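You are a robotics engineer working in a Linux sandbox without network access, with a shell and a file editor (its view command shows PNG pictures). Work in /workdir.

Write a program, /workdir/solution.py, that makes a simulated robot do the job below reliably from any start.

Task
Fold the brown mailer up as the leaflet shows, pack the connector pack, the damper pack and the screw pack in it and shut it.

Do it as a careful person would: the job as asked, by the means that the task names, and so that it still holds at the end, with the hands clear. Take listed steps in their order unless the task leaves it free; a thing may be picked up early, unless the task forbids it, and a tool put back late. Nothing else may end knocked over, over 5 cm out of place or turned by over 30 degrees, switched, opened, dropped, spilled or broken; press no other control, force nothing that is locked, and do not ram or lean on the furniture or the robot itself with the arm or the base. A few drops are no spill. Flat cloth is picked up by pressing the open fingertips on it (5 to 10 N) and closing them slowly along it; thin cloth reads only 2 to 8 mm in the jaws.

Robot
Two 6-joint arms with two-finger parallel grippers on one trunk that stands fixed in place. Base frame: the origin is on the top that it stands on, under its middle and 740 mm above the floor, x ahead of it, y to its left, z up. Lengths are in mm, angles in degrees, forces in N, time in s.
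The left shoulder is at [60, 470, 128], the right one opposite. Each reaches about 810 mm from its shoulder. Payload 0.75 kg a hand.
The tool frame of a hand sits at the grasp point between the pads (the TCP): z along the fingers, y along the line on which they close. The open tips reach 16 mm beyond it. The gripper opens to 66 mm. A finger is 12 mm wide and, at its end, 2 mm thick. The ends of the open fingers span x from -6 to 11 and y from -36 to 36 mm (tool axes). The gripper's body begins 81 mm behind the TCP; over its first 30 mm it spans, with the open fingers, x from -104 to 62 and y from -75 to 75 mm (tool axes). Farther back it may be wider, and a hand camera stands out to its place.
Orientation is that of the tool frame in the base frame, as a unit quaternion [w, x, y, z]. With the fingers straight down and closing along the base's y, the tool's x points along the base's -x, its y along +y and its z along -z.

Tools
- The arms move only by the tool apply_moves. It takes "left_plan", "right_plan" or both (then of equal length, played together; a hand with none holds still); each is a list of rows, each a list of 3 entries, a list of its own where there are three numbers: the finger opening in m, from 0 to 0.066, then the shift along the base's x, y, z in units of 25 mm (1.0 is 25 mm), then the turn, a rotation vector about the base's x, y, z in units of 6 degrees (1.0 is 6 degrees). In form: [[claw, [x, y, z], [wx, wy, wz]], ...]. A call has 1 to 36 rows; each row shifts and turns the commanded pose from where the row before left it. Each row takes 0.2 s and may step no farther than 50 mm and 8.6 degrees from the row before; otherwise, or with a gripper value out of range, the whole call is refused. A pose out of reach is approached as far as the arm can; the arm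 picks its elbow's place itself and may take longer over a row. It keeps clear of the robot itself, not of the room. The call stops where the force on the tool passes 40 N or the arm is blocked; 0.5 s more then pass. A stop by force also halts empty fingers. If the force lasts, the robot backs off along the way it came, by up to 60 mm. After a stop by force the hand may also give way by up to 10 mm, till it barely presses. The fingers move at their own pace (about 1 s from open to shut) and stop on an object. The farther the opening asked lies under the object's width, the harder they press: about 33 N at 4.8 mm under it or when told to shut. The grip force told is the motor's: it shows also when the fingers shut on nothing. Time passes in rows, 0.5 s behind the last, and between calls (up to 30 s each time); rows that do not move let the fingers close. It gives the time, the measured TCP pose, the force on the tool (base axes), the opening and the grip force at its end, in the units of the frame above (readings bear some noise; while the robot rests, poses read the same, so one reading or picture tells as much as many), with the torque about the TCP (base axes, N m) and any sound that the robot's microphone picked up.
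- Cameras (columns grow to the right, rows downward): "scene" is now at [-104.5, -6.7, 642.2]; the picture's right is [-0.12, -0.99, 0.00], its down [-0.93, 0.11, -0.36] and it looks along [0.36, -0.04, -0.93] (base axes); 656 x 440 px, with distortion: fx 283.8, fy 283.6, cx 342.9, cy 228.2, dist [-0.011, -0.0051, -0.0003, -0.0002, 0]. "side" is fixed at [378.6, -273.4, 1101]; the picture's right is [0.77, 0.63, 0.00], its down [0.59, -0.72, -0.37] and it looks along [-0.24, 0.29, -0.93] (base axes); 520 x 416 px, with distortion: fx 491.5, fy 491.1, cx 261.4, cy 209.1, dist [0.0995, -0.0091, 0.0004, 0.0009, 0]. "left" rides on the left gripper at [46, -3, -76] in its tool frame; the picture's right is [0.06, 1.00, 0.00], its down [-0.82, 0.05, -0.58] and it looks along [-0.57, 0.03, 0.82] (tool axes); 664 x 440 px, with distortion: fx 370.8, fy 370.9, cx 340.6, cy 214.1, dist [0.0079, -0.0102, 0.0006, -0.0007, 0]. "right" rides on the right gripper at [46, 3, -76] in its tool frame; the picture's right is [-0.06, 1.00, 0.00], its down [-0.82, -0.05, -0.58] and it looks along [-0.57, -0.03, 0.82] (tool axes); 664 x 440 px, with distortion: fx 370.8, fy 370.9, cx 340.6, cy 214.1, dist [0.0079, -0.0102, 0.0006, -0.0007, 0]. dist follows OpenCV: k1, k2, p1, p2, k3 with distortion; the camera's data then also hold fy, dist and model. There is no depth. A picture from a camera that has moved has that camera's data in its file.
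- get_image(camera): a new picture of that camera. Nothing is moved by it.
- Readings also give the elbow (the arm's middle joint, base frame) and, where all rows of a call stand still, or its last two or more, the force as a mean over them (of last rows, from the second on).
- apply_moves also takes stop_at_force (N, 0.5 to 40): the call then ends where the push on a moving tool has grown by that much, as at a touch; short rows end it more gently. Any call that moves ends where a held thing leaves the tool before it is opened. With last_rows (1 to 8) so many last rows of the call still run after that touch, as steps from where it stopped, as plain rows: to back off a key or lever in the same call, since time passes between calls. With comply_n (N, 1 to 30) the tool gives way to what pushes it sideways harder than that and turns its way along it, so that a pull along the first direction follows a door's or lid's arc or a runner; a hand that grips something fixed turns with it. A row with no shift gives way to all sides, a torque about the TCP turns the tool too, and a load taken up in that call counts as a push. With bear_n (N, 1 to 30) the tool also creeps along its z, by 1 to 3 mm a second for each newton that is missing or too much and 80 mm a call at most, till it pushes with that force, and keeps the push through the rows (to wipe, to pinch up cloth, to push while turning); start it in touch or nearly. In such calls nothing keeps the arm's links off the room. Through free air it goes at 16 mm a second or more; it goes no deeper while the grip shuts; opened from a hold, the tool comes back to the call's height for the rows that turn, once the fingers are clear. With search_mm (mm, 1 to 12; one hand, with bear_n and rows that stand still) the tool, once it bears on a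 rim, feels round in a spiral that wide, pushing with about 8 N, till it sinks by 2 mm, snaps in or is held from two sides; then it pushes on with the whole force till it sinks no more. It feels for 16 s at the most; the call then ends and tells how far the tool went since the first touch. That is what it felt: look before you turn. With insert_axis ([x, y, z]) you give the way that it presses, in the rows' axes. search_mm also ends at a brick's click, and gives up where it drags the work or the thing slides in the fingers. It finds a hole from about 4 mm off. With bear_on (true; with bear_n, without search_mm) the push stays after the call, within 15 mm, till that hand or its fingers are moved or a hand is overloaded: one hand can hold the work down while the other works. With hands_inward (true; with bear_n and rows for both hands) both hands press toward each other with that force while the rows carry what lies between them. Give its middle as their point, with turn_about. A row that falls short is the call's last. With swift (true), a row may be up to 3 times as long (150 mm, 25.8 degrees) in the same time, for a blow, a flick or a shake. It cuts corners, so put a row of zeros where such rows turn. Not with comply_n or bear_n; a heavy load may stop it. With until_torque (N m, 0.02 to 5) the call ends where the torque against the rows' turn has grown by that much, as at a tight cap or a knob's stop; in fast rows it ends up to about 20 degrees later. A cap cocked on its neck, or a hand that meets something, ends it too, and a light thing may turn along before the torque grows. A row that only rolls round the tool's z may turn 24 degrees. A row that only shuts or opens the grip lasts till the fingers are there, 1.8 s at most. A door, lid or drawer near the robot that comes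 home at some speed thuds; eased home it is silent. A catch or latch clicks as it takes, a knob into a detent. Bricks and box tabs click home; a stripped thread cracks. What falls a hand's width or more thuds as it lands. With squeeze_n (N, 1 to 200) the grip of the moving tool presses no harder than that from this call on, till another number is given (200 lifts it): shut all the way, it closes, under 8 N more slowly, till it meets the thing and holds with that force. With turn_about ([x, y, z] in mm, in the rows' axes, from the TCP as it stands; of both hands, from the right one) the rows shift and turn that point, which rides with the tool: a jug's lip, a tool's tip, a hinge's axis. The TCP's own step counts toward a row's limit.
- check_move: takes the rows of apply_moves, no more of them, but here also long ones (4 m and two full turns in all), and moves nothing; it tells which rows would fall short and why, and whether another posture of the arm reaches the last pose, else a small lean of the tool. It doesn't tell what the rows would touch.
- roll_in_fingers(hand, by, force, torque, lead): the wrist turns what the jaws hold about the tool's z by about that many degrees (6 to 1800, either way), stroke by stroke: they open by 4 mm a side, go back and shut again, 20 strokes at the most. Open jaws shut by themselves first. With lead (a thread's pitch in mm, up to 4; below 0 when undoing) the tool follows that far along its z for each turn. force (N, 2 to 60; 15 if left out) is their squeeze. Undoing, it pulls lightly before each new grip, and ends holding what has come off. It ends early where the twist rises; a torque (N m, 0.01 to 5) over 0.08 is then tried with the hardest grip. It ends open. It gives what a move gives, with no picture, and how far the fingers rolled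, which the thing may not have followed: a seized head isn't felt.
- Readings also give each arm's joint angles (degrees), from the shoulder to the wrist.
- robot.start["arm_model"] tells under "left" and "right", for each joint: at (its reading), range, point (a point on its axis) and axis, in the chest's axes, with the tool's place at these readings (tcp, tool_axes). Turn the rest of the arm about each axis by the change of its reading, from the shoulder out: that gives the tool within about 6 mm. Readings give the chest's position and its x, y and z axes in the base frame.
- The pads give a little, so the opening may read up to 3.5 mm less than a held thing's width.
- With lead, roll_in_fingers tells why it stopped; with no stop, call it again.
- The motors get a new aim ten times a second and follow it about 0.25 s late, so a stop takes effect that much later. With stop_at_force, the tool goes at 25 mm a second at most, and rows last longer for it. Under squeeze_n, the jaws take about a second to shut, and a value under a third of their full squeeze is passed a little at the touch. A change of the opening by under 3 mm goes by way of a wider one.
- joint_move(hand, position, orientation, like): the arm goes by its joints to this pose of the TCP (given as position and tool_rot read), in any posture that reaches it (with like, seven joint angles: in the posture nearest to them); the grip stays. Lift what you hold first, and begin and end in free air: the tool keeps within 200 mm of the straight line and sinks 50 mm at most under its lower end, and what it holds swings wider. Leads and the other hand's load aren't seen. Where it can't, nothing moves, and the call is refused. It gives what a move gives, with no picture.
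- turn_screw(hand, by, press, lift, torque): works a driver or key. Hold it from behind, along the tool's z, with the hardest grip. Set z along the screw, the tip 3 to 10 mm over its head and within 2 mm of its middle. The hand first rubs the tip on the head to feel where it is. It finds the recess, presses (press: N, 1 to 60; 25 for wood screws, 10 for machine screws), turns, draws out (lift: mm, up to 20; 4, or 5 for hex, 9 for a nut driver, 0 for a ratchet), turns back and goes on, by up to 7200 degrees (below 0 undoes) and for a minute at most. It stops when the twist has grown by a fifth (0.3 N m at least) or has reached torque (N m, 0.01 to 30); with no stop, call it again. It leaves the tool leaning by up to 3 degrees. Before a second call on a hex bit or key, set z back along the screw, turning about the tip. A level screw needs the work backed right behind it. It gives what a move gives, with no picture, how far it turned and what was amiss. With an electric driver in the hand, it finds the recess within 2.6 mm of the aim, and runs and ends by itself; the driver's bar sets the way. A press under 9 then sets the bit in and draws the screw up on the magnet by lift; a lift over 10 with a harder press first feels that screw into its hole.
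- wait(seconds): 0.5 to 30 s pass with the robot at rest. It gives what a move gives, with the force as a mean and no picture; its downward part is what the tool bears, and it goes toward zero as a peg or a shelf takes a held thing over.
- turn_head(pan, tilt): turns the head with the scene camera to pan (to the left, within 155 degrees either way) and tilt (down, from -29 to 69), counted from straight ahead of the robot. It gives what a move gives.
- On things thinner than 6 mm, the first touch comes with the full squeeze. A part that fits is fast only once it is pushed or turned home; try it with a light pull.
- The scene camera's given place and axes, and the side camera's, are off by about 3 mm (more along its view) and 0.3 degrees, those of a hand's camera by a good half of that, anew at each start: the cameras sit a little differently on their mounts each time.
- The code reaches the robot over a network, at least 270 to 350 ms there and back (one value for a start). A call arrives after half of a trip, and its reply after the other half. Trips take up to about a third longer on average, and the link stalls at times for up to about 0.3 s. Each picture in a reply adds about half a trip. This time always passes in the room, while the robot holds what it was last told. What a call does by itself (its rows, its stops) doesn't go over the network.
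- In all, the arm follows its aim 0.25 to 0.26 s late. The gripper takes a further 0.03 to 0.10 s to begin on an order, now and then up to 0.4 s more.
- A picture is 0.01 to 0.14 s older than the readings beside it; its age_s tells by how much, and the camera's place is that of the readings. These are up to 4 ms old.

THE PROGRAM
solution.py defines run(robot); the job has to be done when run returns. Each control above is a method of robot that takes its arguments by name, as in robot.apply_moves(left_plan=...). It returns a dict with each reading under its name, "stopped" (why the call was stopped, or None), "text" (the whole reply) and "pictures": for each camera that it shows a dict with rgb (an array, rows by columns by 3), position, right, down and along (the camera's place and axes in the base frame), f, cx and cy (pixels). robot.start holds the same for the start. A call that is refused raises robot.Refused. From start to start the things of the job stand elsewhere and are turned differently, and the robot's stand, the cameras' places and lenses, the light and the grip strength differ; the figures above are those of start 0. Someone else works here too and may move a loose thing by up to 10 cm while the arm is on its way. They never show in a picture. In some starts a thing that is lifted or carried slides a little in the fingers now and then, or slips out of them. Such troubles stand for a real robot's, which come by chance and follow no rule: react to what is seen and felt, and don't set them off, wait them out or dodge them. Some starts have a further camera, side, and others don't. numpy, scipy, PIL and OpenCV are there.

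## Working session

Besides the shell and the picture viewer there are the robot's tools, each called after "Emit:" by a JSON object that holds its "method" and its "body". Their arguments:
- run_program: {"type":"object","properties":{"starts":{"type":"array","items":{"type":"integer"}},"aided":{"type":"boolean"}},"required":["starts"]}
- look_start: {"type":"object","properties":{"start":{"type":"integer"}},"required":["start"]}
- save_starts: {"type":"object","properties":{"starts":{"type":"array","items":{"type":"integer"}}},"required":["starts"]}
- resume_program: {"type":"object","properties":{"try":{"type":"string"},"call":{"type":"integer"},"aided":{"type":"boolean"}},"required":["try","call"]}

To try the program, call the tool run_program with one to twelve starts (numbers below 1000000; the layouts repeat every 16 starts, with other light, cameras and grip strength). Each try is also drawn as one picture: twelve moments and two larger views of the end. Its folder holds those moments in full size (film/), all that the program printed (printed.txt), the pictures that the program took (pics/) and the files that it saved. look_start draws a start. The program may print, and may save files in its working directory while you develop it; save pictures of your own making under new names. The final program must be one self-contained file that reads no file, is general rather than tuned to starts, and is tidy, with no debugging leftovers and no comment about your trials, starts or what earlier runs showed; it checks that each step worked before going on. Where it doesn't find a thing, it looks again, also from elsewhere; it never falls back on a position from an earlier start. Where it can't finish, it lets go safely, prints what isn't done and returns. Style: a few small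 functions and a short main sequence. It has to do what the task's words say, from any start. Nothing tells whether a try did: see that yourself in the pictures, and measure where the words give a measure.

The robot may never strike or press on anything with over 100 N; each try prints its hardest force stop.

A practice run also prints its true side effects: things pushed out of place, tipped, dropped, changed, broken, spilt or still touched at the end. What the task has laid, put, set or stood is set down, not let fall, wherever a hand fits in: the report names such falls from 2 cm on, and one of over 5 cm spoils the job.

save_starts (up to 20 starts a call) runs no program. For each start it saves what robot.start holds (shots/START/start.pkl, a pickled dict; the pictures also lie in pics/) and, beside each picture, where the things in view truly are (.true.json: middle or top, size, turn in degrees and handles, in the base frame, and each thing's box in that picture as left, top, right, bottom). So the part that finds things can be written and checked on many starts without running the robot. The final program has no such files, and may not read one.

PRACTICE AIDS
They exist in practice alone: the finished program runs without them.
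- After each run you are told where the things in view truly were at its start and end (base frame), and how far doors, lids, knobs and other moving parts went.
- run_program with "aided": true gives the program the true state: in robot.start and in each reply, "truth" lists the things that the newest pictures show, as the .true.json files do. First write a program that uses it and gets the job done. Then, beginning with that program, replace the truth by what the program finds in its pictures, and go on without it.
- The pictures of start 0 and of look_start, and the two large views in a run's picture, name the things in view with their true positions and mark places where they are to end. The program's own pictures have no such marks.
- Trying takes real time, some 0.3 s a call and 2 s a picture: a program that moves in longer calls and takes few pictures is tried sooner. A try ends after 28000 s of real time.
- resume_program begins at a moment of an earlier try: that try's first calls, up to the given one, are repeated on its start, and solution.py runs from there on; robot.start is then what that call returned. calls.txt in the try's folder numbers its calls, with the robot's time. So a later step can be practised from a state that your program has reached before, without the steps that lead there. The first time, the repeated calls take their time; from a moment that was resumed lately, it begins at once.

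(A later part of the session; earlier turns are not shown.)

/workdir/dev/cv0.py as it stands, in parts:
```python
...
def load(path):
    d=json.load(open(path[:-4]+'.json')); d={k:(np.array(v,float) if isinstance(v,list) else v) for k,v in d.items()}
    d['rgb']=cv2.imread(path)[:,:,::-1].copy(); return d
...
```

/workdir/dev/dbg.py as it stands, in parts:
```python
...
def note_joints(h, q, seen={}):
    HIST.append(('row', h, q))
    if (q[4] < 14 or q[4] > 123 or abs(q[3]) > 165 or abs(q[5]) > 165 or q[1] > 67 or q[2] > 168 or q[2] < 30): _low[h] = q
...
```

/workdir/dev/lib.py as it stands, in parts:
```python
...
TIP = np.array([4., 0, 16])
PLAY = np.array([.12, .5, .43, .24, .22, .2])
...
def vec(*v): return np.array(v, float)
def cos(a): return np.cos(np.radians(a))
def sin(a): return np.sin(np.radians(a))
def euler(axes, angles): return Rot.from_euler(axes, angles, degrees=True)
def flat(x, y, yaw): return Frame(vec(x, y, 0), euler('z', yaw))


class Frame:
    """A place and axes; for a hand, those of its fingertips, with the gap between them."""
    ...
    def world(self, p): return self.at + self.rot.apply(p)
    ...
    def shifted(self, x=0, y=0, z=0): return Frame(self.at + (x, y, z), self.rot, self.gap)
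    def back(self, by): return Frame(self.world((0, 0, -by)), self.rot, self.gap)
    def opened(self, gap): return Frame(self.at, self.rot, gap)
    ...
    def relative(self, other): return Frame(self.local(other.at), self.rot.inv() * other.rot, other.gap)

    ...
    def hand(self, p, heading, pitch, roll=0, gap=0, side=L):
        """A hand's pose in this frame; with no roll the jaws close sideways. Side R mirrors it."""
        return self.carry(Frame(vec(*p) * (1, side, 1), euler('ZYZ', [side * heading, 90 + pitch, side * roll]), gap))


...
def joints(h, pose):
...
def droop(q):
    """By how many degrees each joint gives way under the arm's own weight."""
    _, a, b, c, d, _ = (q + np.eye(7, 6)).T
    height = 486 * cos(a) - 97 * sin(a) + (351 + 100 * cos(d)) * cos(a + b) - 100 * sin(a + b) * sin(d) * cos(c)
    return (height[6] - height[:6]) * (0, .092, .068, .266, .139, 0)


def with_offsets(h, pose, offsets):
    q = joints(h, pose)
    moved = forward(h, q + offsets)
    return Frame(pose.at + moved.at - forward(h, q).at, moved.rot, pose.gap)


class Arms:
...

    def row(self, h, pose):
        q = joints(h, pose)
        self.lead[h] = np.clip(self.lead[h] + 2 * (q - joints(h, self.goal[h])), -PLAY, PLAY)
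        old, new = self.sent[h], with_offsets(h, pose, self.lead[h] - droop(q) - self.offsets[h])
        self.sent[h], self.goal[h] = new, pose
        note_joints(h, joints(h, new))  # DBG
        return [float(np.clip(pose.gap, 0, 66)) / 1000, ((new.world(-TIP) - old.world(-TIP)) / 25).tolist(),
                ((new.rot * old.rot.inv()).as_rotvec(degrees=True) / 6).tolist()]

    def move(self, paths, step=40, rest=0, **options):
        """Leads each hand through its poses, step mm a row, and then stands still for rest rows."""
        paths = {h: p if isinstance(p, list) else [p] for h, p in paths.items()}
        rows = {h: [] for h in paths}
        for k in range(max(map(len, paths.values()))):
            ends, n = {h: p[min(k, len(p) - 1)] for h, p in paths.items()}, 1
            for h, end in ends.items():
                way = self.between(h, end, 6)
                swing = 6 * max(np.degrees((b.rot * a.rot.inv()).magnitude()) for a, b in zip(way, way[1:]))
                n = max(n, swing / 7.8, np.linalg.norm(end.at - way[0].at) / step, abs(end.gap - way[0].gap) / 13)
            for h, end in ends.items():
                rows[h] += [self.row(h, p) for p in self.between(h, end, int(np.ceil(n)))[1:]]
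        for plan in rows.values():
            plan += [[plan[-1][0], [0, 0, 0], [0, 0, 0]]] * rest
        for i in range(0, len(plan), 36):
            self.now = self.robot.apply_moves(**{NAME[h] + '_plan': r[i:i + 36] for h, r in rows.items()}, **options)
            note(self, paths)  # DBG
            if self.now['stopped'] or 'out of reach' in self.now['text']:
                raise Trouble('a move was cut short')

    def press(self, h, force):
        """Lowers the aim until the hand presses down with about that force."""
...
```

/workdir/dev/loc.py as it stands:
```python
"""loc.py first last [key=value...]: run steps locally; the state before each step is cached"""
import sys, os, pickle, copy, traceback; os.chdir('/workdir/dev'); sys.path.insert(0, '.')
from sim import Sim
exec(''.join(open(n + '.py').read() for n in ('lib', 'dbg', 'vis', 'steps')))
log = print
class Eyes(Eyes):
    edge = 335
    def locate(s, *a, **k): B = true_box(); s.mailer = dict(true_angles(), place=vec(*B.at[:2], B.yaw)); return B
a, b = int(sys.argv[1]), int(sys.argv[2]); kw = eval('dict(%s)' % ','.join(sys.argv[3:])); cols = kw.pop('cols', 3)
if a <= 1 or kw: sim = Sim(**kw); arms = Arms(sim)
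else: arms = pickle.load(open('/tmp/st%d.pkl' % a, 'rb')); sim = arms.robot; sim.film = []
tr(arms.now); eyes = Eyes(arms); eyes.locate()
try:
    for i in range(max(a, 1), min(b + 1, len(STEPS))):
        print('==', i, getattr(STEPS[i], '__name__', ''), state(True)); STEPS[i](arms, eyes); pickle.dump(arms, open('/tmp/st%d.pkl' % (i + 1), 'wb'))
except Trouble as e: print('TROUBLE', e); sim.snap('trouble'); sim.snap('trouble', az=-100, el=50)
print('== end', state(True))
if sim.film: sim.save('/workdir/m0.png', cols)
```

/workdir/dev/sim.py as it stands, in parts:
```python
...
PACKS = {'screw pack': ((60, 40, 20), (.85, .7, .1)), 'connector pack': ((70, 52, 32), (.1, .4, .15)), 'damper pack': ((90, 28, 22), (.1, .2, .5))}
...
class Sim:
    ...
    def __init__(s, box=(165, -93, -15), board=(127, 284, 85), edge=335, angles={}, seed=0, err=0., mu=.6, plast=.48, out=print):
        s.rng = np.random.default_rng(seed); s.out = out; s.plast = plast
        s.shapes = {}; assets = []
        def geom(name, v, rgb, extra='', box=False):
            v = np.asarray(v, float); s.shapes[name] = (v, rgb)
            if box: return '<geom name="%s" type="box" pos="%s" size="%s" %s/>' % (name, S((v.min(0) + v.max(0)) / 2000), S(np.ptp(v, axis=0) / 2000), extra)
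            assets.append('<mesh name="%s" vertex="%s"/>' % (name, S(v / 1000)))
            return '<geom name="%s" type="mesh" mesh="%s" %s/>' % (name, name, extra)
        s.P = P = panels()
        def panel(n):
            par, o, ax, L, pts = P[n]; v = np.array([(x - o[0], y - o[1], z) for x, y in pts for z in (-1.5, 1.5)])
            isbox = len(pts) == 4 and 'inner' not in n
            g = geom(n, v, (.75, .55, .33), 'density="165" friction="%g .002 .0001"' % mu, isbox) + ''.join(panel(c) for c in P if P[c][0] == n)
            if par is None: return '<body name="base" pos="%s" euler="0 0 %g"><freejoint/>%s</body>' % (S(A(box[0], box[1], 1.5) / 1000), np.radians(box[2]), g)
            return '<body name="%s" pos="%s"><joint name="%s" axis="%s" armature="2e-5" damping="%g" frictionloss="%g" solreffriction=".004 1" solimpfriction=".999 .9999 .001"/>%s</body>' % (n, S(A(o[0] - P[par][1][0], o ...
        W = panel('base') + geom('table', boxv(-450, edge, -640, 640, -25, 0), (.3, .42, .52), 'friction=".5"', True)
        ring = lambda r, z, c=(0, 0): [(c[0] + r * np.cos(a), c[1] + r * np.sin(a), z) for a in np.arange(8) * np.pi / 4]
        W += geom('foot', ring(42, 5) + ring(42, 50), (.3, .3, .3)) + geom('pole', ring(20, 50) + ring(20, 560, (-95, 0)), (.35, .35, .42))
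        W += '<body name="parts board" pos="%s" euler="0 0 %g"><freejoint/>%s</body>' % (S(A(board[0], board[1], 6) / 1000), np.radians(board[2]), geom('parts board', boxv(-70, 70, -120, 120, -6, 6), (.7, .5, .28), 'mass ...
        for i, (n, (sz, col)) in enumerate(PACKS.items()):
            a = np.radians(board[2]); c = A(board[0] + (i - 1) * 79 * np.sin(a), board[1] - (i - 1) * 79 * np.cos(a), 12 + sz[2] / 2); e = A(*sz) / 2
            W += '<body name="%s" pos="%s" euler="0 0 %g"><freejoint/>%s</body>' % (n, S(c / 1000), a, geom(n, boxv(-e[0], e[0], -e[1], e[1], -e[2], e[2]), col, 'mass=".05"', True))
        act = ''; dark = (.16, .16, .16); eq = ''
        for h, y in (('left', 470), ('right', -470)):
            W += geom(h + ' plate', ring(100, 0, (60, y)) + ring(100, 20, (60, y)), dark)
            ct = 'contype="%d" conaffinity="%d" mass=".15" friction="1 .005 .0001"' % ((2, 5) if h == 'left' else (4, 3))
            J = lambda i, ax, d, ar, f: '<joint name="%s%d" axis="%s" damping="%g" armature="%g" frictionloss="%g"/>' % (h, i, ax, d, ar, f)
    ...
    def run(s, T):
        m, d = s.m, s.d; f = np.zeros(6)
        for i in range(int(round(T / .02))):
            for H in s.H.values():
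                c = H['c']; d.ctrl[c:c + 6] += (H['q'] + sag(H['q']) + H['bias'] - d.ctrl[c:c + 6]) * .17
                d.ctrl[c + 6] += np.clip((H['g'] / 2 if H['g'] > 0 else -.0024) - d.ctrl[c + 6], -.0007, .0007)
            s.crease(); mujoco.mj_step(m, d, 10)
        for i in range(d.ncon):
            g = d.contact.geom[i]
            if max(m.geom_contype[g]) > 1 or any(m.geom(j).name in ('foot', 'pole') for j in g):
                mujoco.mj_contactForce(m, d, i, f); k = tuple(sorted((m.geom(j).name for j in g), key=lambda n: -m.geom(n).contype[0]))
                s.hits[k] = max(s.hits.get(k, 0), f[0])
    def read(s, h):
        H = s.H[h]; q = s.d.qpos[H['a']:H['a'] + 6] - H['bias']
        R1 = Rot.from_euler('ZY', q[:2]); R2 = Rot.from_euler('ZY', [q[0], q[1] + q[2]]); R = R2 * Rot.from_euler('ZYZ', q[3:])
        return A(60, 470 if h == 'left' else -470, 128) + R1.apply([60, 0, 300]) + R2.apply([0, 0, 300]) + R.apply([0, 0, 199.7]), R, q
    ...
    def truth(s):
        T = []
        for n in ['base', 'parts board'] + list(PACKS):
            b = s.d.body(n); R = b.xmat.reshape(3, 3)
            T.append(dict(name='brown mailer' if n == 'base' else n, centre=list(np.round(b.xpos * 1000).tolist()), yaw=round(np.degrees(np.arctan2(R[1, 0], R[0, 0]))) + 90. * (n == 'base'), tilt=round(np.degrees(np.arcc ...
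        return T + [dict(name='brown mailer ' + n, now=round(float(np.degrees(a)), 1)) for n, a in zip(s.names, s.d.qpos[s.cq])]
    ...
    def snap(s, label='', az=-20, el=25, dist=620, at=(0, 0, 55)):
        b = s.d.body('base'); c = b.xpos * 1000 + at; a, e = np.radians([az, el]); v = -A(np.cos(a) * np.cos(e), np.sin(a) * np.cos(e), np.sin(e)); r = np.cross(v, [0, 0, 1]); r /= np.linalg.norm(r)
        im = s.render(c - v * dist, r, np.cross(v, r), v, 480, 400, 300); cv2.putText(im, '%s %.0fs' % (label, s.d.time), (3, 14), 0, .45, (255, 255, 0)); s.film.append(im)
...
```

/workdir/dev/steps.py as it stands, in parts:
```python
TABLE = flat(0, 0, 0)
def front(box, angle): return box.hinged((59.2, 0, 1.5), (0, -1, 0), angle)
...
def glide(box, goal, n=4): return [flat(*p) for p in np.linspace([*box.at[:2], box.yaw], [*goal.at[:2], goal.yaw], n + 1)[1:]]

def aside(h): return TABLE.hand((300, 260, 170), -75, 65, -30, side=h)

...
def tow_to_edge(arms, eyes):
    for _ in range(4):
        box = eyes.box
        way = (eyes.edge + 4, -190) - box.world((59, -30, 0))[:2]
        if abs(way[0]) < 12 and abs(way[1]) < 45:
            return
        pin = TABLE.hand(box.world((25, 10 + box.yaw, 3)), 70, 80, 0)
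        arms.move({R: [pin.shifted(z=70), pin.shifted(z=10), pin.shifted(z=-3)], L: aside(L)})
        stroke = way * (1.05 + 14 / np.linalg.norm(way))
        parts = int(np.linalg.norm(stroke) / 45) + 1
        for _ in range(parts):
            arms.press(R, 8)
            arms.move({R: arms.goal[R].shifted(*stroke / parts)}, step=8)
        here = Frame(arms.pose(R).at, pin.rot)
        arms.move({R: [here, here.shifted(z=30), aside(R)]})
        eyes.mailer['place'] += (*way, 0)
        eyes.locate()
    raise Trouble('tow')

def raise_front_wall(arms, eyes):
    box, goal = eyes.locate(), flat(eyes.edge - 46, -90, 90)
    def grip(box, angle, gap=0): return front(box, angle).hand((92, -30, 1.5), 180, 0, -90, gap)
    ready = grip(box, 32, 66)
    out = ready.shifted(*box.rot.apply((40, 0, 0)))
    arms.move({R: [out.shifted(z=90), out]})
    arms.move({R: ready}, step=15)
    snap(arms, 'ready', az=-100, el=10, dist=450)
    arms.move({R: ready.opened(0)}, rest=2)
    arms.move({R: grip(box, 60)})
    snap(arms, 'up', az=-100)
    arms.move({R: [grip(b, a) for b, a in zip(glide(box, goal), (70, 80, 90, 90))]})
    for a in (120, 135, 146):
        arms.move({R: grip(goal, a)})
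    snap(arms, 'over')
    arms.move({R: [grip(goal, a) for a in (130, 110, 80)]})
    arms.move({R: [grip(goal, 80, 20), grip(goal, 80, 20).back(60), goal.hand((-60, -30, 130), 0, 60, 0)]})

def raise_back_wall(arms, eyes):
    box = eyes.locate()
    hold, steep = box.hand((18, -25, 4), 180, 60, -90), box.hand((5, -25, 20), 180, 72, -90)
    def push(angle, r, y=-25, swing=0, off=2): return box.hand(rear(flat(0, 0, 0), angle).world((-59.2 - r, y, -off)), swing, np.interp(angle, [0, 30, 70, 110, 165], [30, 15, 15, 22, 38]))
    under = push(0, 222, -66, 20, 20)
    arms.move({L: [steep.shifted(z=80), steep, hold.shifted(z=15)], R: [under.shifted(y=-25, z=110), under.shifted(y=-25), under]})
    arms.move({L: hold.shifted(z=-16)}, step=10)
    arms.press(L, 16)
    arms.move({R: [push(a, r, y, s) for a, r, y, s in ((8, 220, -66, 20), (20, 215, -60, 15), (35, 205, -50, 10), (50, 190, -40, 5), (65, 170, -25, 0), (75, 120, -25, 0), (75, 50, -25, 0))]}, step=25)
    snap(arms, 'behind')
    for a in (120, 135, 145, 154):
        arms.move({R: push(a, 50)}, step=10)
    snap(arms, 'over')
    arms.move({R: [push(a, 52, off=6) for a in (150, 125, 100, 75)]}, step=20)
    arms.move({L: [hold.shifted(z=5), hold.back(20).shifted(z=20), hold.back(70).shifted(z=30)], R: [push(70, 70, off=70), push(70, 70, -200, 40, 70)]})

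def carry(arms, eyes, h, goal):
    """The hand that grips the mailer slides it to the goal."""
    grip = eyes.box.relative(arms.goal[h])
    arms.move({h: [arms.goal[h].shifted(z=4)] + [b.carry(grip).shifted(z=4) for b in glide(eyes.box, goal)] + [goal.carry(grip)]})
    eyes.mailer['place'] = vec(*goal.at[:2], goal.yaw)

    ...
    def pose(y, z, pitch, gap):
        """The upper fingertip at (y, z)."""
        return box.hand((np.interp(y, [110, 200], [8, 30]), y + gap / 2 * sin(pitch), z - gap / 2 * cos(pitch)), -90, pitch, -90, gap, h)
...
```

View /workdir/m0.png

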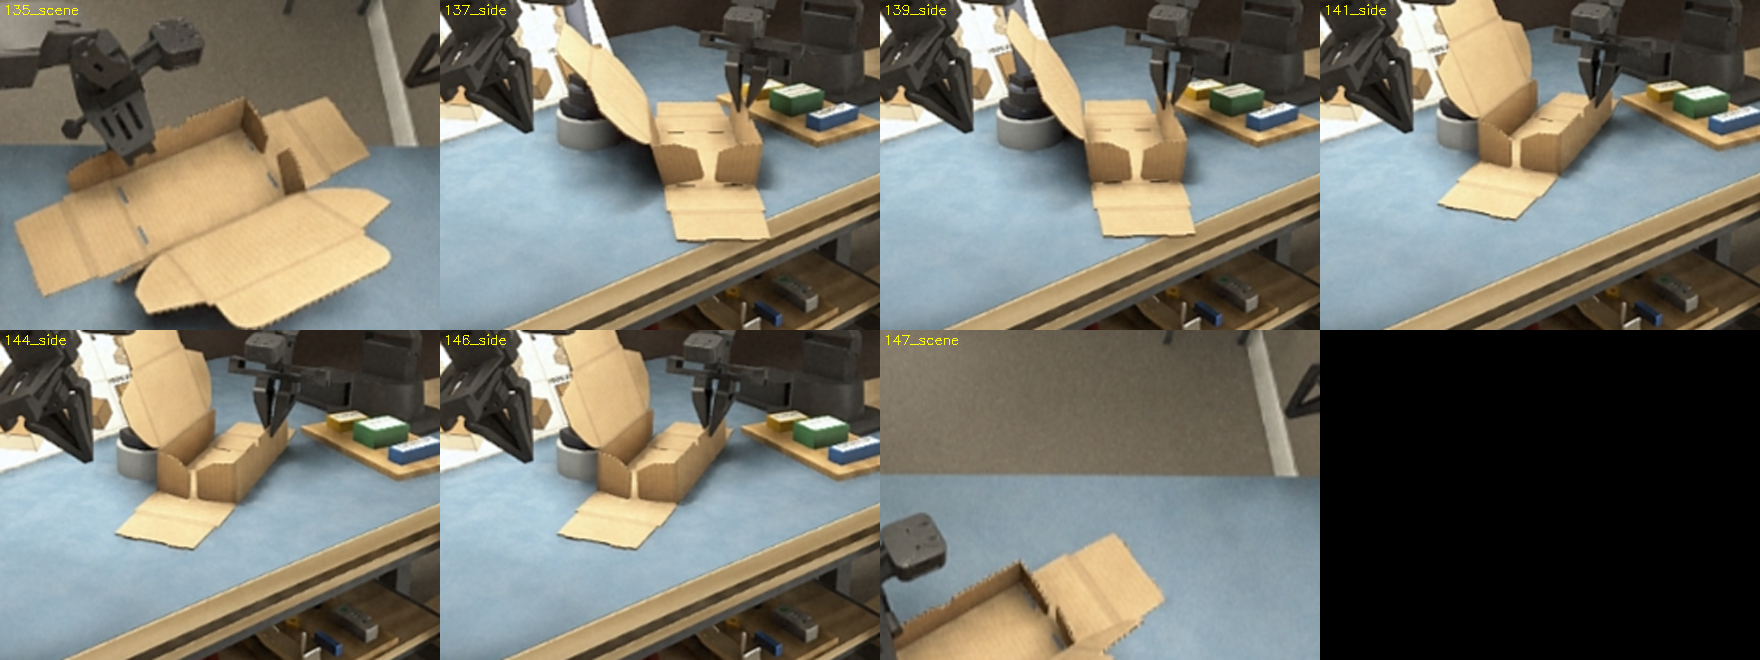

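```bash
cd /workdir/dev; python3 - <<'E'
import json,glob,pickle
out={}
for n in range(16):
    T=[]
    for f in glob.glob('/workdir/shots/%d/**/*.true.json'%n,recursive=True):
        t=json.load(open(f)); T+=t if isinstance(t,list) else t.get('things',t)
    m=[t for t in T if t['name'] in('brown mailer','brown mailer inside')]; b=[t for t in T if t['name']=='parts board'][0]
    c=m and m[0].get('centre',m[0].get('top'))
    out[n]=dict(box=(c[0],c[1],(m[0]['yaw']-90+65)%180-65) if m else (190,-60,0),board=(*b['centre'][:2],b['yaw']),edge=384 if n==15 else 340)
print(out[14],out[15]); pickle.dump(out,open('layouts.pkl','wb'))
s=open('sim.py').read()
s=s.replace("""solimpfriction=".999 .9999 .001"/>%s</body>'""","""solimpfriction=".999 .9999 .001" range="-3 %g"/>%s</body>'""").replace("L * 1e-4, L * 1e-4, g)","L * 1e-4, L * 1e-4, 1.83 if 'inner' in n or 'top' in n else 3.1, g)")
s=s.replace("ring(42, 5) + ring(42, 50), (.3, .3, .3))","ring(49, 5) + ring(49, 50), (.3, .3, .3)) + geom('neck', ring(33, 50) + ring(28, 110, (-10, 0)), (.2, .2, .2))")
s=s.replace("in ('foot', 'pole') for j in g):","in ('foot', 'pole') for j in g) or sorted(m.geom(j).name in s.P for j in g) == [0, 1] and any(m.geom(j).name in ['parts board', *PACKS] for j in g):")
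s=s.replace("s.plast = plast","s.plast = plast; s.edge = edge")
open('sim.py','w').write(s)
s=open('loc.py').read()
s=s.replace("if a <= 1 or kw:","if 'n' in kw: kw = dict(pickle.load(open('layouts.pkl', 'rb'))[kw.pop('n')], **kw)\nif a <= 1 or kw:").replace("eyes = Eyes(arms);","eyes = Eyes(arms); eyes.edge = sim.edge;")
open('loc.py','w').write(s)
s=open('lib.py').read()
a=s.index('    def row'); b=s.index('    def move')
s=s[:a]+'''    def row(self, h, pose):
        q = joints(h, pose)
        self.lead[h] = np.clip(self.lead[h] + 2 * (q - joints(h, self.goal[h])), -PLAY, PLAY)
        old, new = self.sent[h], with_offsets(h, pose, self.lead[h] - droop(q) - self.offsets[h])
        shift = at_most(49, new.world(-TIP) - old.world(-TIP))
        turn = at_most(8.5, (new.rot * old.rot.inv()).as_rotvec(degrees=True))
        rot = Rot.from_rotvec(turn, degrees=True) * old.rot
        self.sent[h], self.goal[h] = Frame(old.world(-TIP) + shift + rot.apply(TIP), rot), pose
        note_joints(h, joints(h, new))  # DBG
        return [float(np.clip(pose.gap, 0, 66)) / 1000, (shift / 25).tolist(), (turn / 6).tolist()]

'''+s[b:]
s=s.replace("def flat(","def at_most(length, v): return v * length / max(length, np.linalg.norm(v))\ndef flat(")
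s=s.replace('''        for plan in rows.values():
            plan += [[plan[-1][0], [0, 0, 0], [0, 0, 0]]] * rest
''','''        for h, plan in rows.items():
            plan += [self.row(h, self.goal[h]) for _ in range(rest)]
''')
open('lib.py','w').write(s)
s=open('steps.py').read()
a=s.index('def raise_front_wall'); b=s.index('def raise_back_wall'); c=s.index('def carry')
s=s[:a]+'''def pinch_overhang(arms, eyes, skew):
    """The right hand pinches the front wall beyond the table's edge; gives the grip as seen from that wall."""
    box = eyes.box
    grip = TABLE.hand((92, -30, 1.5), 180 - skew, 0, -90)
    ready = front(box, 32).carry(grip).opened(66)
    out = ready.shifted(*box.rot.apply((40, 0, 0)))
    arms.move({R: [out.shifted(z=90), out]})
    arms.move({R: [ready, ready.opened(0)]}, step=15, rest=2)
    return grip

def raise_front_wall(arms, eyes):
    box = eyes.locate()
    if box.yaw > -15:
        pinch_overhang(arms, eyes, min(box.yaw + 35, 55))
        carry(arms, eyes, R, flat(eyes.edge - 35, -140, -25))
        free = arms.goal[R].opened(40)
        arms.move({R: [free, free.shifted(x=45)]})
        box = eyes.locate('front')
    goal = flat(eyes.edge - 46, -90, 90)
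    grip = pinch_overhang(arms, eyes, 12)
    arms.move({R: [front(b, a).carry(grip) for b, a in zip([box] + glide(box, goal), (60, 70, 80, 90, 90))]})
    arms.move({R: [front(goal, a).carry(grip) for a in (110, 125, 138, 138, 120, 100, 78)]})
    free = arms.goal[R].opened(20)
    arms.move({R: [free, free.back(60), goal.hand((-60, -30, 130), 0, 60, 0)]})

'''+s[b:c].replace("for a in (120, 135, 145, 154):","for a in (120, 135, 145, 152):")+'''def carry(arms, eyes, h, *goals):
    """The hand that grips the mailer slides it through the goals."""
    grip = eyes.box.relative(arms.goal[h])
    way = [eyes.box] + [b for start, goal in zip((eyes.box, *goals), goals) for b in glide(start, goal)]
    arms.move({h: [b.carry(grip) for b in way]})
    eyes.mailer['place'] = vec(*way[-1].at[:2], way[-1].yaw)

def take_front_wall(arms, eyes, h):
    box = eyes.locate('front', 'back', 'lid')
    def grip(angle, gap=0): return front(box, angle).hand((90, 62, 1.5), 195, 0, -90, gap, h)
    ready = grip(eyes.mailer['front'], 40)
    arms.move({h: [grip(88, 40).back(130), ready.back(55)]})
    arms.move({h: [ready, ready.opened(0), ready.opened(0), grip(88)]}, step=20)
    arms.level = arms.goal[h].at[2]

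def park(arms, eyes, h, *goals):
    arms.move({h: arms.goal[h].shifted(z=arms.level + 2 - arms.goal[h].at[2])})
    carry(arms, eyes, h, *goals)
    arms.move({h: arms.goal[h].shifted(z=-6)})
    arms.press(h, 10)
    snap(arms, 'parked', el=40, dist=800)

def at_edge(eyes, h): return flat(eyes.edge - 58, -60, -25 * h)
def at_pole(h, distance): return flat(0, 0, -6 - 34 * h).carry(flat(distance, -28 + 18 * h, 0))

def fold_ear(arms, box, h, end):
    def push(angle, off=7, z=24):
        p = (end * (59.2 - 42 * sin(angle) + off * cos(angle)), 95 + 42 * cos(angle) + off * sin(angle) / 3, z)
        return box.hand(p, -90 + end * np.interp(angle, [-20, 45, 120, 160], [-25, 0, 0, 12]), 38, -90, side=h)
    arms.move({h: [push(-20, 22).back(70).shifted(z=40), push(-20, 22).back(50), push(-20, 22)]})
    arms.move({h: [push(a) for a in range(-10, 100, 20)]}, step=10)
    arms.move({h: [push(a) for a in (110, 130, 150, 165)]}, step=10)
    snap(arms, 'ear', az=20 * h, el=50, dist=500)
    arms.move({h: [push(a) for a in (140, 115, 90)] + [push(90).back(100), aside(h)]}, step=20)

def over_side(box, h, y, z, pitch, gap=0):
    """A pose beside the side wall, with the upper fingertip at (y, z)."""
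    p = np.interp(y, [110, 200], [10, 25]), y + gap / 2 * sin(pitch), z - gap / 2 * cos(pitch)
    return box.hand(p, -90, pitch, -90, gap, h)

def under_flap(box, h, angle): return over_side(box, h, 98.2 + 105 * cos(angle - 2), 1.5 + 105 * sin(angle - 2), 10 + angle / 4)

def raise_side(arms, box, h):
    arms.move({h: [over_side(box, h, *p) for p in ((265, 110, 30), (265, 40, 15), (255, -25, 10), (205, -25, 10))]})
    arms.move({h: [under_flap(box, h, a) for a in (0, 15, 30, 45, 60, 75, 90, 96)]}, step=15)
    snap(arms, 'up', az=box.yaw, el=10, dist=500)
    arms.move({h: [under_flap(box, h, a) for a in (75, 55, 40)] + [over_side(box, h, 230, 110, 30), aside(h)]}, step=25)

def roll_side(arms, box, h):
    def roll(b):
        y, z = 98.2 - 6.8 * sin(b / 2) - 35 * sin(b) + 2 * cos(b), 64.7 + 6.8 * cos(b / 2) + 35 * cos(b) + 2 * sin(b)
        pitch = np.interp(b, [0, 90, 180], [35, 52, 90])
        return over_side(box, h, y + 3 * sin(b), z, pitch, 58 if b < 90 else (103 - y) / sin(pitch))
    arms.move({h: [over_side(box, h, 235, 130, 35), over_side(box, h, 225, 70, 25)]})
    arms.move({h: [under_flap(box, h, a) for a in (45, 60, 75, 90)]}, step=15)
    snap(arms, 'up', az=box.yaw, el=10, dist=500)
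    for b in ((20, 45), (70, 90), (110,), (130,), (150,), (165, 180)):
        arms.move({h: [roll(x) for x in b]}, step=8)
        if b[-1] in (130,): snap(arms, 'roll', az=box.yaw, el=10, dist=500)
    arms.move({h: arms.goal[h].opened(0)}, rest=3)
    free = arms.goal[h].opened(26)
    arms.move({h: [free, free.back(70), aside(h)]})
    snap(arms, 'shut', az=box.yaw, el=30, dist=500)

def side_steps(h):
    def take(arms, eyes):
        arms.move({h: aside(h)})
        take_front_wall(arms, eyes, -h)
        park(arms, eyes, -h, at_pole(h, 230), at_pole(h, 104))
    def front_ear(arms, eyes): fold_ear(arms, eyes.locate('back', 'lid'), h, 1)
    def back_ear(arms, eyes):
        park(arms, eyes, -h, at_edge(eyes, h))
        fold_ear(arms, eyes.locate('back', 'lid'), h, -1)
    def lift(arms, eyes):
        raise_side(arms, eyes.box, h)
        park(arms, eyes, -h, at_pole(h, 180), at_pole(h, 104))
    def roll(arms, eyes):
        roll_side(arms, eyes.locate('back', 'lid', ('outer', h)), h)
        free = arms.goal[-h].shifted(z=6).opened(30)
        arms.move({-h: [free, free.back(100), aside(-h)]})
    return [take, front_ear, back_ear, lift, roll]

STEPS = [survey, tow_to_edge, raise_front_wall, raise_back_wall] + side_steps(L) + side_steps(R)
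'''
open('steps.py','w').write(s)
E
python3 loc.py 1 3 n=2 | cut -c1-170 | grep -v 'rail/lid'; python3 loc.py 4 8 cols=4 | cut -c1-200
```

```text
== 4 take_front_wall bw=70 fw=70 lid=-24 box=294,-85,1/90/0
64 l(89 76 80) e(0 0 0) r0 F(-4 -2 0) g40 | 
67 l(61 61 32) e(0 -1 0) r0 F(6 1 0) g2 | bw=63 fw=87 box=294,-86,2/90/0
71 l(61 62 32) e(0 0 0) r0 F(-5 2 12) g2 | bw=56 box=275,-60,1/20/0
== 5 <lambda> bw=56 fw=87 lid=-25 box=275,-60,1/20/0
75 r(-94 -132 20) e(0 0 0) r0 F(-2 -3 4) g0 | 
79 r(-21 -98 19) e(-1 -1 -1) r0 F(-5 -3 3) g0 | Rbe=90 bw=74 box=277,-60,1/21/0
81 r(-36 -59 20) e(3 -2 0) r1 F(0 -2 1) g0 | Rbe=148 bw=63 box=273,-59,2/19/0
84 r(-17 -177 82) e(0 0 0) r0 F(0 1 -3) g0 | Rbe=79 box=275,-59,1/20/0
== 6 <lambda> Rbe=79 bw=63 fw=87 lid=-25 box=275,-59,1/20/0
86 r(94 -131 20) e(0 0 0) r0 F(7 -1 -1) g0 | box=275,-60,1/20/0
90 r(25 -102 20) e(3 -4 0) r1 F(4 -2 0) g0 | Rfe=85 bw=61 box=272,-59,1/19/0
92 r(40 -59 20) e(1 -2 0) r0 F(-3 -3 2) g0 | Rfe=163 box=276,-58,1/21/0
95 r(16 -175 82) e(0 0 0) r0 F(0 2 -2) g0 | Rfe=87 box=276,-59,2/20/0
== 7 <lambda> Rbe=79 Rfe=87 bw=61 fw=87 lid=-25 box=276,-59,2/20/0
97 r(32 -206 -23) e(1 -1 2) r0 F(2 -1 -1) g0 | box=275,-59,2/20/0
101 r(17 -106 106) e(2 -3 0) r1 F(2 -2 -1) g0 | Rbe=87 Rfe=89 Riw=3 Row=85 Rwt=4 box=270,-59,1/19/0
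103 r(16 -98 76) e(2 -3 1) r0 F(-1 -3 0) g60 | Rbe=92 Riw=8 Row=90 Rwt=25 box=272,-59,1/19/0
105 r(16 -85 58) e(3 0 4) r1 F(-2 -2 4) g57 | Rbe=96 Riw=22 Rwt=57
106 r(16 -85 50) e(3 1 3) r1 F(-2 -2 6) g50 | Rbe=94 Riw=52 Rwt=54
107 r(16 -87 45) e(3 2 5) r1 F(-2 -1 6) g42 | Rbe=89 Riw=78 Row=88 Rwt=49
109 r(16 -86 40) e(2 6 7) r1 F(-2 1 8) g32 | Riw=98 Rwt=41
110 r(15 -91 36) e(3 6 6) r1 F(-1 1 7) g17 | Riw=122 box=272,-60,1/20/0
112 r(14 -96 32) e(3 2 2) r1 F(0 -3 1) g7 | Riw=132 Row=90 Rwt=48 box=273,-59,2/20/0
== 8 seat Rbe=90 Rfe=89 Riw=132 Row=90 Rwt=48 bw=62 fw=87 lid=-25 box=273,-59,2/20/0
113 r(15 -97 28) e(4 2 4) r1 F(2 -15 10) g6 | box=273,-59,1/20/0
114 r(15 -96 25) e(4 2 5) r1 F(1 -6 8) g6 | Riw=130 Rwt=51
115 r(15 -96 22) e(4 2 7) r1 F(1 -13 11) g7 | box=273,-59,2/20/0
== end Rbe=90 Rfe=89 Riw=130 Row=90 Rwt=50 bw=62 fw=87 lid=-24 box=273,-59,2/20/0Traceback (most recent call last):
  File "<stdin>", line 7, in <module>
IndexError: list index out of range
Traceback (most recent call last):
  File "/workdir/dev/loc.py", line 10, in <module>
    if a <= 1 or kw: sim = Sim(**kw); arms = Arms(sim)
                           ~~~^^^^^^
TypeError: Sim.__init__() got an unexpected keyword argument 'n'
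```

```bash
ls $(ls -dt /tmp/bash_jobs.$UID/* | sed -n 2p); cd /workdir; python3 - <<'E'
import json,glob
for n in (14,15):
    for f in glob.glob('/workdir/shots/%d/**/*.true.json'%n,recursive=True):
        t=json.load(open(f)); t=t if isinstance(t,list) else t.get('things',t)
        print(n,f[-16:],[(x['name'],x.get('centre',x.get('top')),x.get('yaw')) for x in t if len(x['name'])<15])
E
```

```text
dev
m0.png
m1.png
pics
runs
shots
solution.py
start0
14 0_side.true.json [('brown mailer', [169.0, -53.0, 2.0], 109.0), ('connector pack', [124.0, 289.0, 28.0], 119.0), ('damper pack', [192.0, 328.0, 23.0], 124.0), ('screw pack', [55.0, 249.0, 22.0], 114.0)]
14 _scene.true.json [('brown mailer', [169.0, -53.0, 2.0], 109.0), ('connector pack', [124.0, 289.0, 28.0], 119.0), ('damper pack', [192.0, 328.0, 23.0], 124.0), ('screw pack', [55.0, 249.0, 22.0], 114.0)]
14 _right.true.json [('brown mailer', [169.0, -53.0, 2.0], 109.0), ('connector pack', [124.0, 289.0, 28.0], 119.0), ('damper pack', [192.0, 328.0, 23.0], 124.0), ('screw pack', [55.0, 249.0, 22.0], 114.0)]
14 0_left.true.json [('brown mailer', [169.0, -53.0, 2.0], 109.0), ('connector pack', [124.0, 289.0, 28.0], 119.0), ('damper pack', [192.0, 328.0, 23.0], 124.0), ('screw pack', [55.0, 249.0, 22.0], 114.0)]
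15 0_side.true.json [('brown mailer', [198.0, -43.0, 2.0], 118.0), ('connector pack', [207.0, 286.0, 28.0], 98.0), ('damper pack', [285.0, 298.0, 23.0], 103.0), ('screw pack', [129.0, 273.0, 22.0], 93.0), ('parts board', [204.0, 285.0, 6.0], 99.0)]
15 _scene.true.json [('brown mailer', [198.0, -43.0, 2.0], 118.0), ('connector pack', [207.0, 286.0, 28.0], 98.0), ('damper pack', [285.0, 298.0, 23.0], 103.0), ('screw pack', [129.0, 273.0, 22.0], 93.0), ('parts board', [204.0, 285.0, 6.0], 99.0)]
15 _right.true.json [('brown mailer', [198.0, -43.0, 2.0], 118.0), ('connector pack', [207.0, 286.0, 28.0], 98.0), ('damper pack', [285.0, 298.0, 23.0], 103.0), ('screw pack', [129.0, 273.0, 22.0], 93.0), ('parts board', [204.0, 285.0, 6.0], 99.0)]
15 0_left.true.json [('brown mailer', [198.0, -43.0, 2.0], 118.0), ('connector pack', [207.0, 286.0, 28.0], 98.0), ('damper pack', [285.0, 298.0, 23.0], 103.0), ('screw pack', [129.0, 273.0, 22.0], 93.0), ('parts board', [204.0, 285.0, 6.0], 99.0)]
```

```bash
cd /workdir/dev; python3 - <<'E'
import json,glob,pickle
out={}
for n in range(16):
    T=[]
    for f in glob.glob('/workdir/shots/%d/**/*.true.json'%n,recursive=True):
        t=json.load(open(f)); T+=t if isinstance(t,list) else t.get('things',t)
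    m=[t for t in T if t['name'] in('brown mailer',)]; b=([t for t in T if t['name']=='parts board']+[t for t in T if t['name']=='connector pack'])[0]
    c=m[0]['centre']
    out[n]=dict(box=(c[0],c[1],(m[0]['yaw']-90+65)%180-65),board=(*b['centre'][:2],b['yaw']),edge=384 if n==15 else 340)
pickle.dump(out,open('layouts.pkl','wb'))
E
python3 - <<'E'
s=open('sim.py').read()
s=s.replace("""solimpfriction=".999 .9999 .001"/>%s</body>'""","""solimpfriction=".999 .9999 .001" range="-3 %g"/>%s</body>'""").replace("L * 1e-4, L * 1e-4, g)","L * 1e-4, L * 1e-4, 1.83 if 'inner' in n or 'top' in n else 3.1, g)")
s=s.replace("ring(42, 5) + ring(42, 50), (.3, .3, .3))","ring(49, 5) + ring(49, 50), (.3, .3, .3)) + geom('neck', ring(33, 50) + ring(28, 110, (-10, 0)), (.2, .2, .2))")
s=s.replace("in ('foot', 'pole') for j in g):","in ('foot', 'pole') for j in g) or sorted(m.geom(j).name in s.P for j in g) == [0, 1] and any(m.geom(j).name in ['parts board', *PACKS] for j in g):")
s=s.replace("s.plast = plast","s.plast = plast; s.edge = edge")
open('sim.py','w').write(s)
s=open('loc.py').read()
s=s.replace("if a <= 1 or kw:","if 'n' in kw: kw = dict(pickle.load(open('layouts.pkl', 'rb'))[kw.pop('n')], **kw)\nif a <= 1 or kw:").replace("eyes = Eyes(arms);","eyes = Eyes(arms); eyes.edge = sim.edge;")
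open('loc.py','w').write(s)
s=open('lib.py').read()
a=s.index('    def row'); b=s.index('    def move')
s=s[:a]+'''    def row(self, h, pose):
        q = joints(h, pose)
        self.lead[h] = np.clip(self.lead[h] + 2 * (q - joints(h, self.goal[h])), -PLAY, PLAY)
        old, new = self.sent[h], with_offsets(h, pose, self.lead[h] - droop(q) - self.offsets[h])
        shift = at_most(49, new.world(-TIP) - old.world(-TIP))
        turn = at_most(8.5, (new.rot * old.rot.inv()).as_rotvec(degrees=True))
        rot = Rot.from_rotvec(turn, degrees=True) * old.rot
        self.sent[h], self.goal[h] = Frame(old.world(-TIP) + shift + rot.apply(TIP), rot), pose
        note_joints(h, joints(h, new))  # DBG
        return [float(np.clip(pose.gap, 0, 66)) / 1000, (shift / 25).tolist(), (turn / 6).tolist()]

'''+s[b:]
s=s.replace("def flat(","def at_most(length, v): return v * length / max(length, np.linalg.norm(v))\ndef flat(")
s=s.replace('''        for plan in rows.values():
            plan += [[plan[-1][0], [0, 0, 0], [0, 0, 0]]] * rest
''','''        for h, plan in rows.items():
            plan += [self.row(h, self.goal[h]) for _ in range(rest)]
''')
open('lib.py','w').write(s)
s=open('steps.py').read()
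a=s.index('def raise_front_wall'); b=s.index('def raise_back_wall'); c=s.index('def carry')
s=s[:a]+'''def pinch_overhang(arms, eyes, skew):
    """The right hand pinches the front wall beyond the table's edge; gives the grip as seen from that wall."""
    box = eyes.box
    grip = TABLE.hand((92, -30, 1.5), 180 - skew, 0, -90)
    ready = front(box, 32).carry(grip).opened(66)
    out = ready.shifted(*box.rot.apply((40, 0, 0)))
    arms.move({R: [out.shifted(z=90), out]})
    arms.move({R: [ready, ready.opened(0)]}, step=15, rest=2)
    return grip

def raise_front_wall(arms, eyes):
    box = eyes.locate()
    if box.yaw > -15:
        pinch_overhang(arms, eyes, min(box.yaw + 35, 55))
        carry(arms, eyes, R, flat(eyes.edge - 35, -140, -25))
        free = arms.goal[R].opened(40)
        arms.move({R: [free, free.shifted(x=45)]})
        box = eyes.locate('front')
    goal = flat(eyes.edge - 46, -90, 90)
    grip = pinch_overhang(arms, eyes, 12)
    arms.move({R: [front(b, a).carry(grip) for b, a in zip([box] + glide(box, goal), (60, 70, 80, 90, 90))]})
    arms.move({R: [front(goal, a).carry(grip) for a in (110, 125, 138, 138, 120, 100, 78)]})
    free = arms.goal[R].opened(20)
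    arms.move({R: [free, free.back(60), goal.hand((-60, -30, 130), 0, 60, 0)]})

'''+s[b:c].replace("for a in (120, 135, 145, 154):","for a in (120, 135, 145, 152):")+'''def carry(arms, eyes, h, *goals):
    """The hand that grips the mailer slides it through the goals."""
    grip = eyes.box.relative(arms.goal[h])
    way = [eyes.box] + [b for start, goal in zip((eyes.box, *goals), goals) for b in glide(start, goal)]
    arms.move({h: [b.carry(grip) for b in way]})
    eyes.mailer['place'] = vec(*way[-1].at[:2], way[-1].yaw)

def take_front_wall(arms, eyes, h):
    box = eyes.locate('front', 'back', 'lid')
    def grip(angle, gap=0): return front(box, angle).hand((90, 62, 1.5), 195, 0, -90, gap, h)
    ready = grip(eyes.mailer['front'], 40)
    arms.move({h: [grip(88, 40).back(130), ready.back(55)]})
    arms.move({h: [ready, ready.opened(0), ready.opened(0), grip(88)]}, step=20)
    arms.level = arms.goal[h].at[2]

def park(arms, eyes, h, *goals):
    arms.move({h: arms.goal[h].shifted(z=arms.level + 2 - arms.goal[h].at[2])})
    carry(arms, eyes, h, *goals)
    arms.move({h: arms.goal[h].shifted(z=-6)})
    arms.press(h, 10)
    snap(arms, 'parked', el=40, dist=800)

def at_edge(eyes, h): return flat(eyes.edge - 58, -60, -25 * h)
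def at_pole(h, distance): return flat(0, 0, -6 - 34 * h).carry(flat(distance, -28 + 18 * h, 0))

def fold_ear(arms, box, h, end):
    def push(angle, off=7, z=24):
        p = (end * (59.2 - 42 * sin(angle) + off * cos(angle)), 95 + 42 * cos(angle) + off * sin(angle) / 3, z)
        return box.hand(p, -90 + end * np.interp(angle, [-20, 45, 120, 160], [-25, 0, 0, 12]), 38, -90, side=h)
    arms.move({h: [push(-20, 22).back(70).shifted(z=40), push(-20, 22).back(50), push(-20, 22)]})
    arms.move({h: [push(a) for a in range(-10, 100, 20)]}, step=10)
    arms.move({h: [push(a) for a in (110, 130, 150, 165)]}, step=10)
    snap(arms, 'ear', az=20 * h, el=50, dist=500)
    arms.move({h: [push(a) for a in (140, 115, 90)] + [push(90).back(100), aside(h)]}, step=20)

def over_side(box, h, y, z, pitch, gap=0):
    """A pose beside the side wall, with the upper fingertip at (y, z)."""
    p = np.interp(y, [110, 200], [10, 25]), y + gap / 2 * sin(pitch), z - gap / 2 * cos(pitch)
    return box.hand(p, -90, pitch, -90, gap, h)

def under_flap(box, h, angle): return over_side(box, h, 98.2 + 105 * cos(angle - 2), 1.5 + 105 * sin(angle - 2), 10 + angle / 4)

def raise_side(arms, box, h):
    arms.move({h: [over_side(box, h, *p) for p in ((265, 110, 30), (265, 40, 15), (255, -25, 10), (205, -25, 10))]})
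    arms.move({h: [under_flap(box, h, a) for a in (0, 15, 30, 45, 60, 75, 90, 96)]}, step=15)
    snap(arms, 'up', az=box.yaw, el=10, dist=500)
    arms.move({h: [under_flap(box, h, a) for a in (75, 55, 40)] + [over_side(box, h, 230, 110, 30), aside(h)]}, step=25)

def roll_side(arms, box, h):
    def roll(b):
        y, z = 98.2 - 6.8 * sin(b / 2) - 35 * sin(b) + 2 * cos(b), 64.7 + 6.8 * cos(b / 2) + 35 * cos(b) + 2 * sin(b)
        pitch = np.interp(b, [0, 90, 180], [35, 52, 90])
        return over_side(box, h, y + 3 * sin(b), z, pitch, 58 if b < 90 else (103 - y) / sin(pitch))
    arms.move({h: [over_side(box, h, 235, 130, 35), over_side(box, h, 225, 70, 25)]})
    arms.move({h: [under_flap(box, h, a) for a in (45, 60, 75, 90)]}, step=15)
    snap(arms, 'up', az=box.yaw, el=10, dist=500)
    for b in ((20, 45), (70, 90), (110,), (130,), (150,), (165, 180)):
        arms.move({h: [roll(x) for x in b]}, step=8)
        if b[-1] in (130,): snap(arms, 'roll', az=box.yaw, el=10, dist=500)
    arms.move({h: arms.goal[h].opened(0)}, rest=3)
    free = arms.goal[h].opened(26)
    arms.move({h: [free, free.back(70), aside(h)]})
    snap(arms, 'shut', az=box.yaw, el=30, dist=500)

def side_steps(h):
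    def take(arms, eyes):
        arms.move({h: aside(h)})
        take_front_wall(arms, eyes, -h)
        park(arms, eyes, -h, at_pole(h, 230), at_pole(h, 104))
    def front_ear(arms, eyes): fold_ear(arms, eyes.locate('back', 'lid'), h, 1)
    def back_ear(arms, eyes):
        park(arms, eyes, -h, at_edge(eyes, h))
        fold_ear(arms, eyes.locate('back', 'lid'), h, -1)
    def lift(arms, eyes):
        raise_side(arms, eyes.box, h)
        park(arms, eyes, -h, at_pole(h, 180), at_pole(h, 104))
    def roll(arms, eyes):
        roll_side(arms, eyes.locate('back', 'lid', ('outer', h)), h)
        free = arms.goal[-h].shifted(z=6).opened(30)
        arms.move({-h: [free, free.back(100), aside(-h)]})
    return [take, front_ear, back_ear, lift, roll]

STEPS = [survey, tow_to_edge, raise_front_wall, raise_back_wall] + side_steps(L) + side_steps(R)
'''
open('steps.py','w').write(s)
E
python3 loc.py 1 3 n=2 | cut -c1-170 | grep -v 'rail/lid' | tail -n +12
```

```text
   !! force on right [34.9  3.9 21.1] | HIT right lump/left front ear 32.8, right lump/table 40.7, foot/tuck flap 14.8
28 r(98 -32 37) e(21 9 18) r13 F(5 3 6) g2 | Rfe=-4 fw=39 box=303,-149,4/-11/1
TROUBLE a move was cut short
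== end Rfe=-4 fw=39 box=303,-149,4/-11/1
```

```bash
cd /workdir/dev; python3 - <<'E'
s=open('steps.py').read()
s=s.replace("def pinch_overhang(arms, eyes, skew):","def pinch_overhang(arms, eyes, y, skew):").replace("TABLE.hand((92, -30, 1.5), 180 - skew","TABLE.hand((92, y, 1.5), 180 - skew")
s=s.replace('''    ready = front(box, 32).carry(grip).opened(66)
    out = ready.shifted(*box.rot.apply((40, 0, 0)))
    arms.move({R: [out.shifted(z=90), out]})
    arms.move({R: [ready, ready.opened(0)]}, step=15, rest=2)
''','''    shut = front(box, 35).carry(grip)
    def near(x, z): return shut.shifted(*box.rot.apply((x, 0, z))).opened(66)
    arms.move({R: [near(10, 50), near(32, 25), near(32, -10)]})
    arms.move({R: [near(-10, -10), shut]}, step=15, rest=3)
''')
s=s.replace('''    if box.yaw > -15:
        pinch_overhang(arms, eyes, min(box.yaw + 35, 55))
        carry(arms, eyes, R, flat(eyes.edge - 35, -140, -25))
        free = arms.goal[R].opened(40)
        arms.move({R: [free, free.shifted(x=45)]})''','''    if box.yaw > -5:
        pinch_overhang(arms, eyes, -78, 48)
        carry(arms, eyes, R, flat(eyes.edge - 35, -185, -12))
        free = arms.goal[R].opened(50)
        arms.move({R: [free, free.shifted(x=35)]})''')
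s=s.replace("pinch_overhang(arms, eyes, 12)","pinch_overhang(arms, eyes, -30, 20)").replace("(25, 10 + box.yaw, 3)","(20, 0, 3)")
open('steps.py','w').write(s)
E
cat > all.sh <<'E'
#!/bin/bash
# all.sh last layouts...
last=$1; shift
for n in "$@"; do echo "-- $n"; python3 /workdir/dev/loc.py 1 $last n=$n | grep -E '^==|!!|TROUBLE|Error' | sed -E 's/^== ([0-9]+) .*/[\1]/; s/ *!! *//' | grep -v '^HIT left rail/lid [0-9.]*$' | cut -c1-150 | tr '\n' ' '; echo; done
E
chmod +x all.sh; ./all.sh 3 2 15 10 7 3 6
```

```text
-- 2
[1] [2] HIT right lump/table 3.8 joints {-1: array([ 55.1,  64. ,  18.9,  10.6, 116.6,  60.3])} joints {-1: array([ 52. ,  57.5,  17.7,  14.2, 118.2,  45.6])} right row 2 out of reach: far TROUBLE a move was cut short == end fw=72 box=295,-90,2/90/0 
-- 15
[1] [2] HIT right lump/table 1.5 HIT right lump/table 0.7 joints {-1: array([ 51.8,  65. ,  17.7,   9.3, 117.3,  56.7])} right row 17 out of reach: far TROUBLE a move was cut short == end fw=88 box=339,-91,3/91/1 
-- 10
[1] [2] joints {-1: array([ 55.1,  64. ,  18.9,  10.6, 116.6,  60.3])} joints {-1: array([ 52. ,  57.5,  17.7,  14.2, 118.2,  45.6])} right row 2 out of reach: far TROUBLE a move was cut short == end fw=72 box=294,-89,1/90/0 
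-- 7
[1] [2] HIT right lump/table 2.4 HIT right lump/table 2.4 joints {-1: array([ 55.1,  64. ,  18.9,  10.6, 116.6,  60.3])} joints {-1: array([ 52. ,  57.5,  17.7,  14.2, 118.2,  45.6])} right row 2 out of reach: far TROUBLE a move was cut short == end fw=72 box=294,-90,2/90/0 
-- 3
[1] [2] joints {-1: array([ 55.1,  64. ,  18.9,  10.6, 116.6,  60.3])} joints {-1: array([ 52. ,  57.5,  17.7,  14.2, 118.2,  45.6])} right row 2 out of reach: far TROUBLE a move was cut short == end fw=72 box=294,-89,1/90/0 
-- 6
[1] [2] joints {-1: array([ 55.1,  64. ,  18.9,  10.6, 116.6,  60.3])} joints {-1: array([ 52. ,  57.5,  17.7,  14.2, 118.2,  45.6])} right row 2 out of reach: far TROUBLE a move was cut short == end fw=72 box=294,-89,1/90/0 
```

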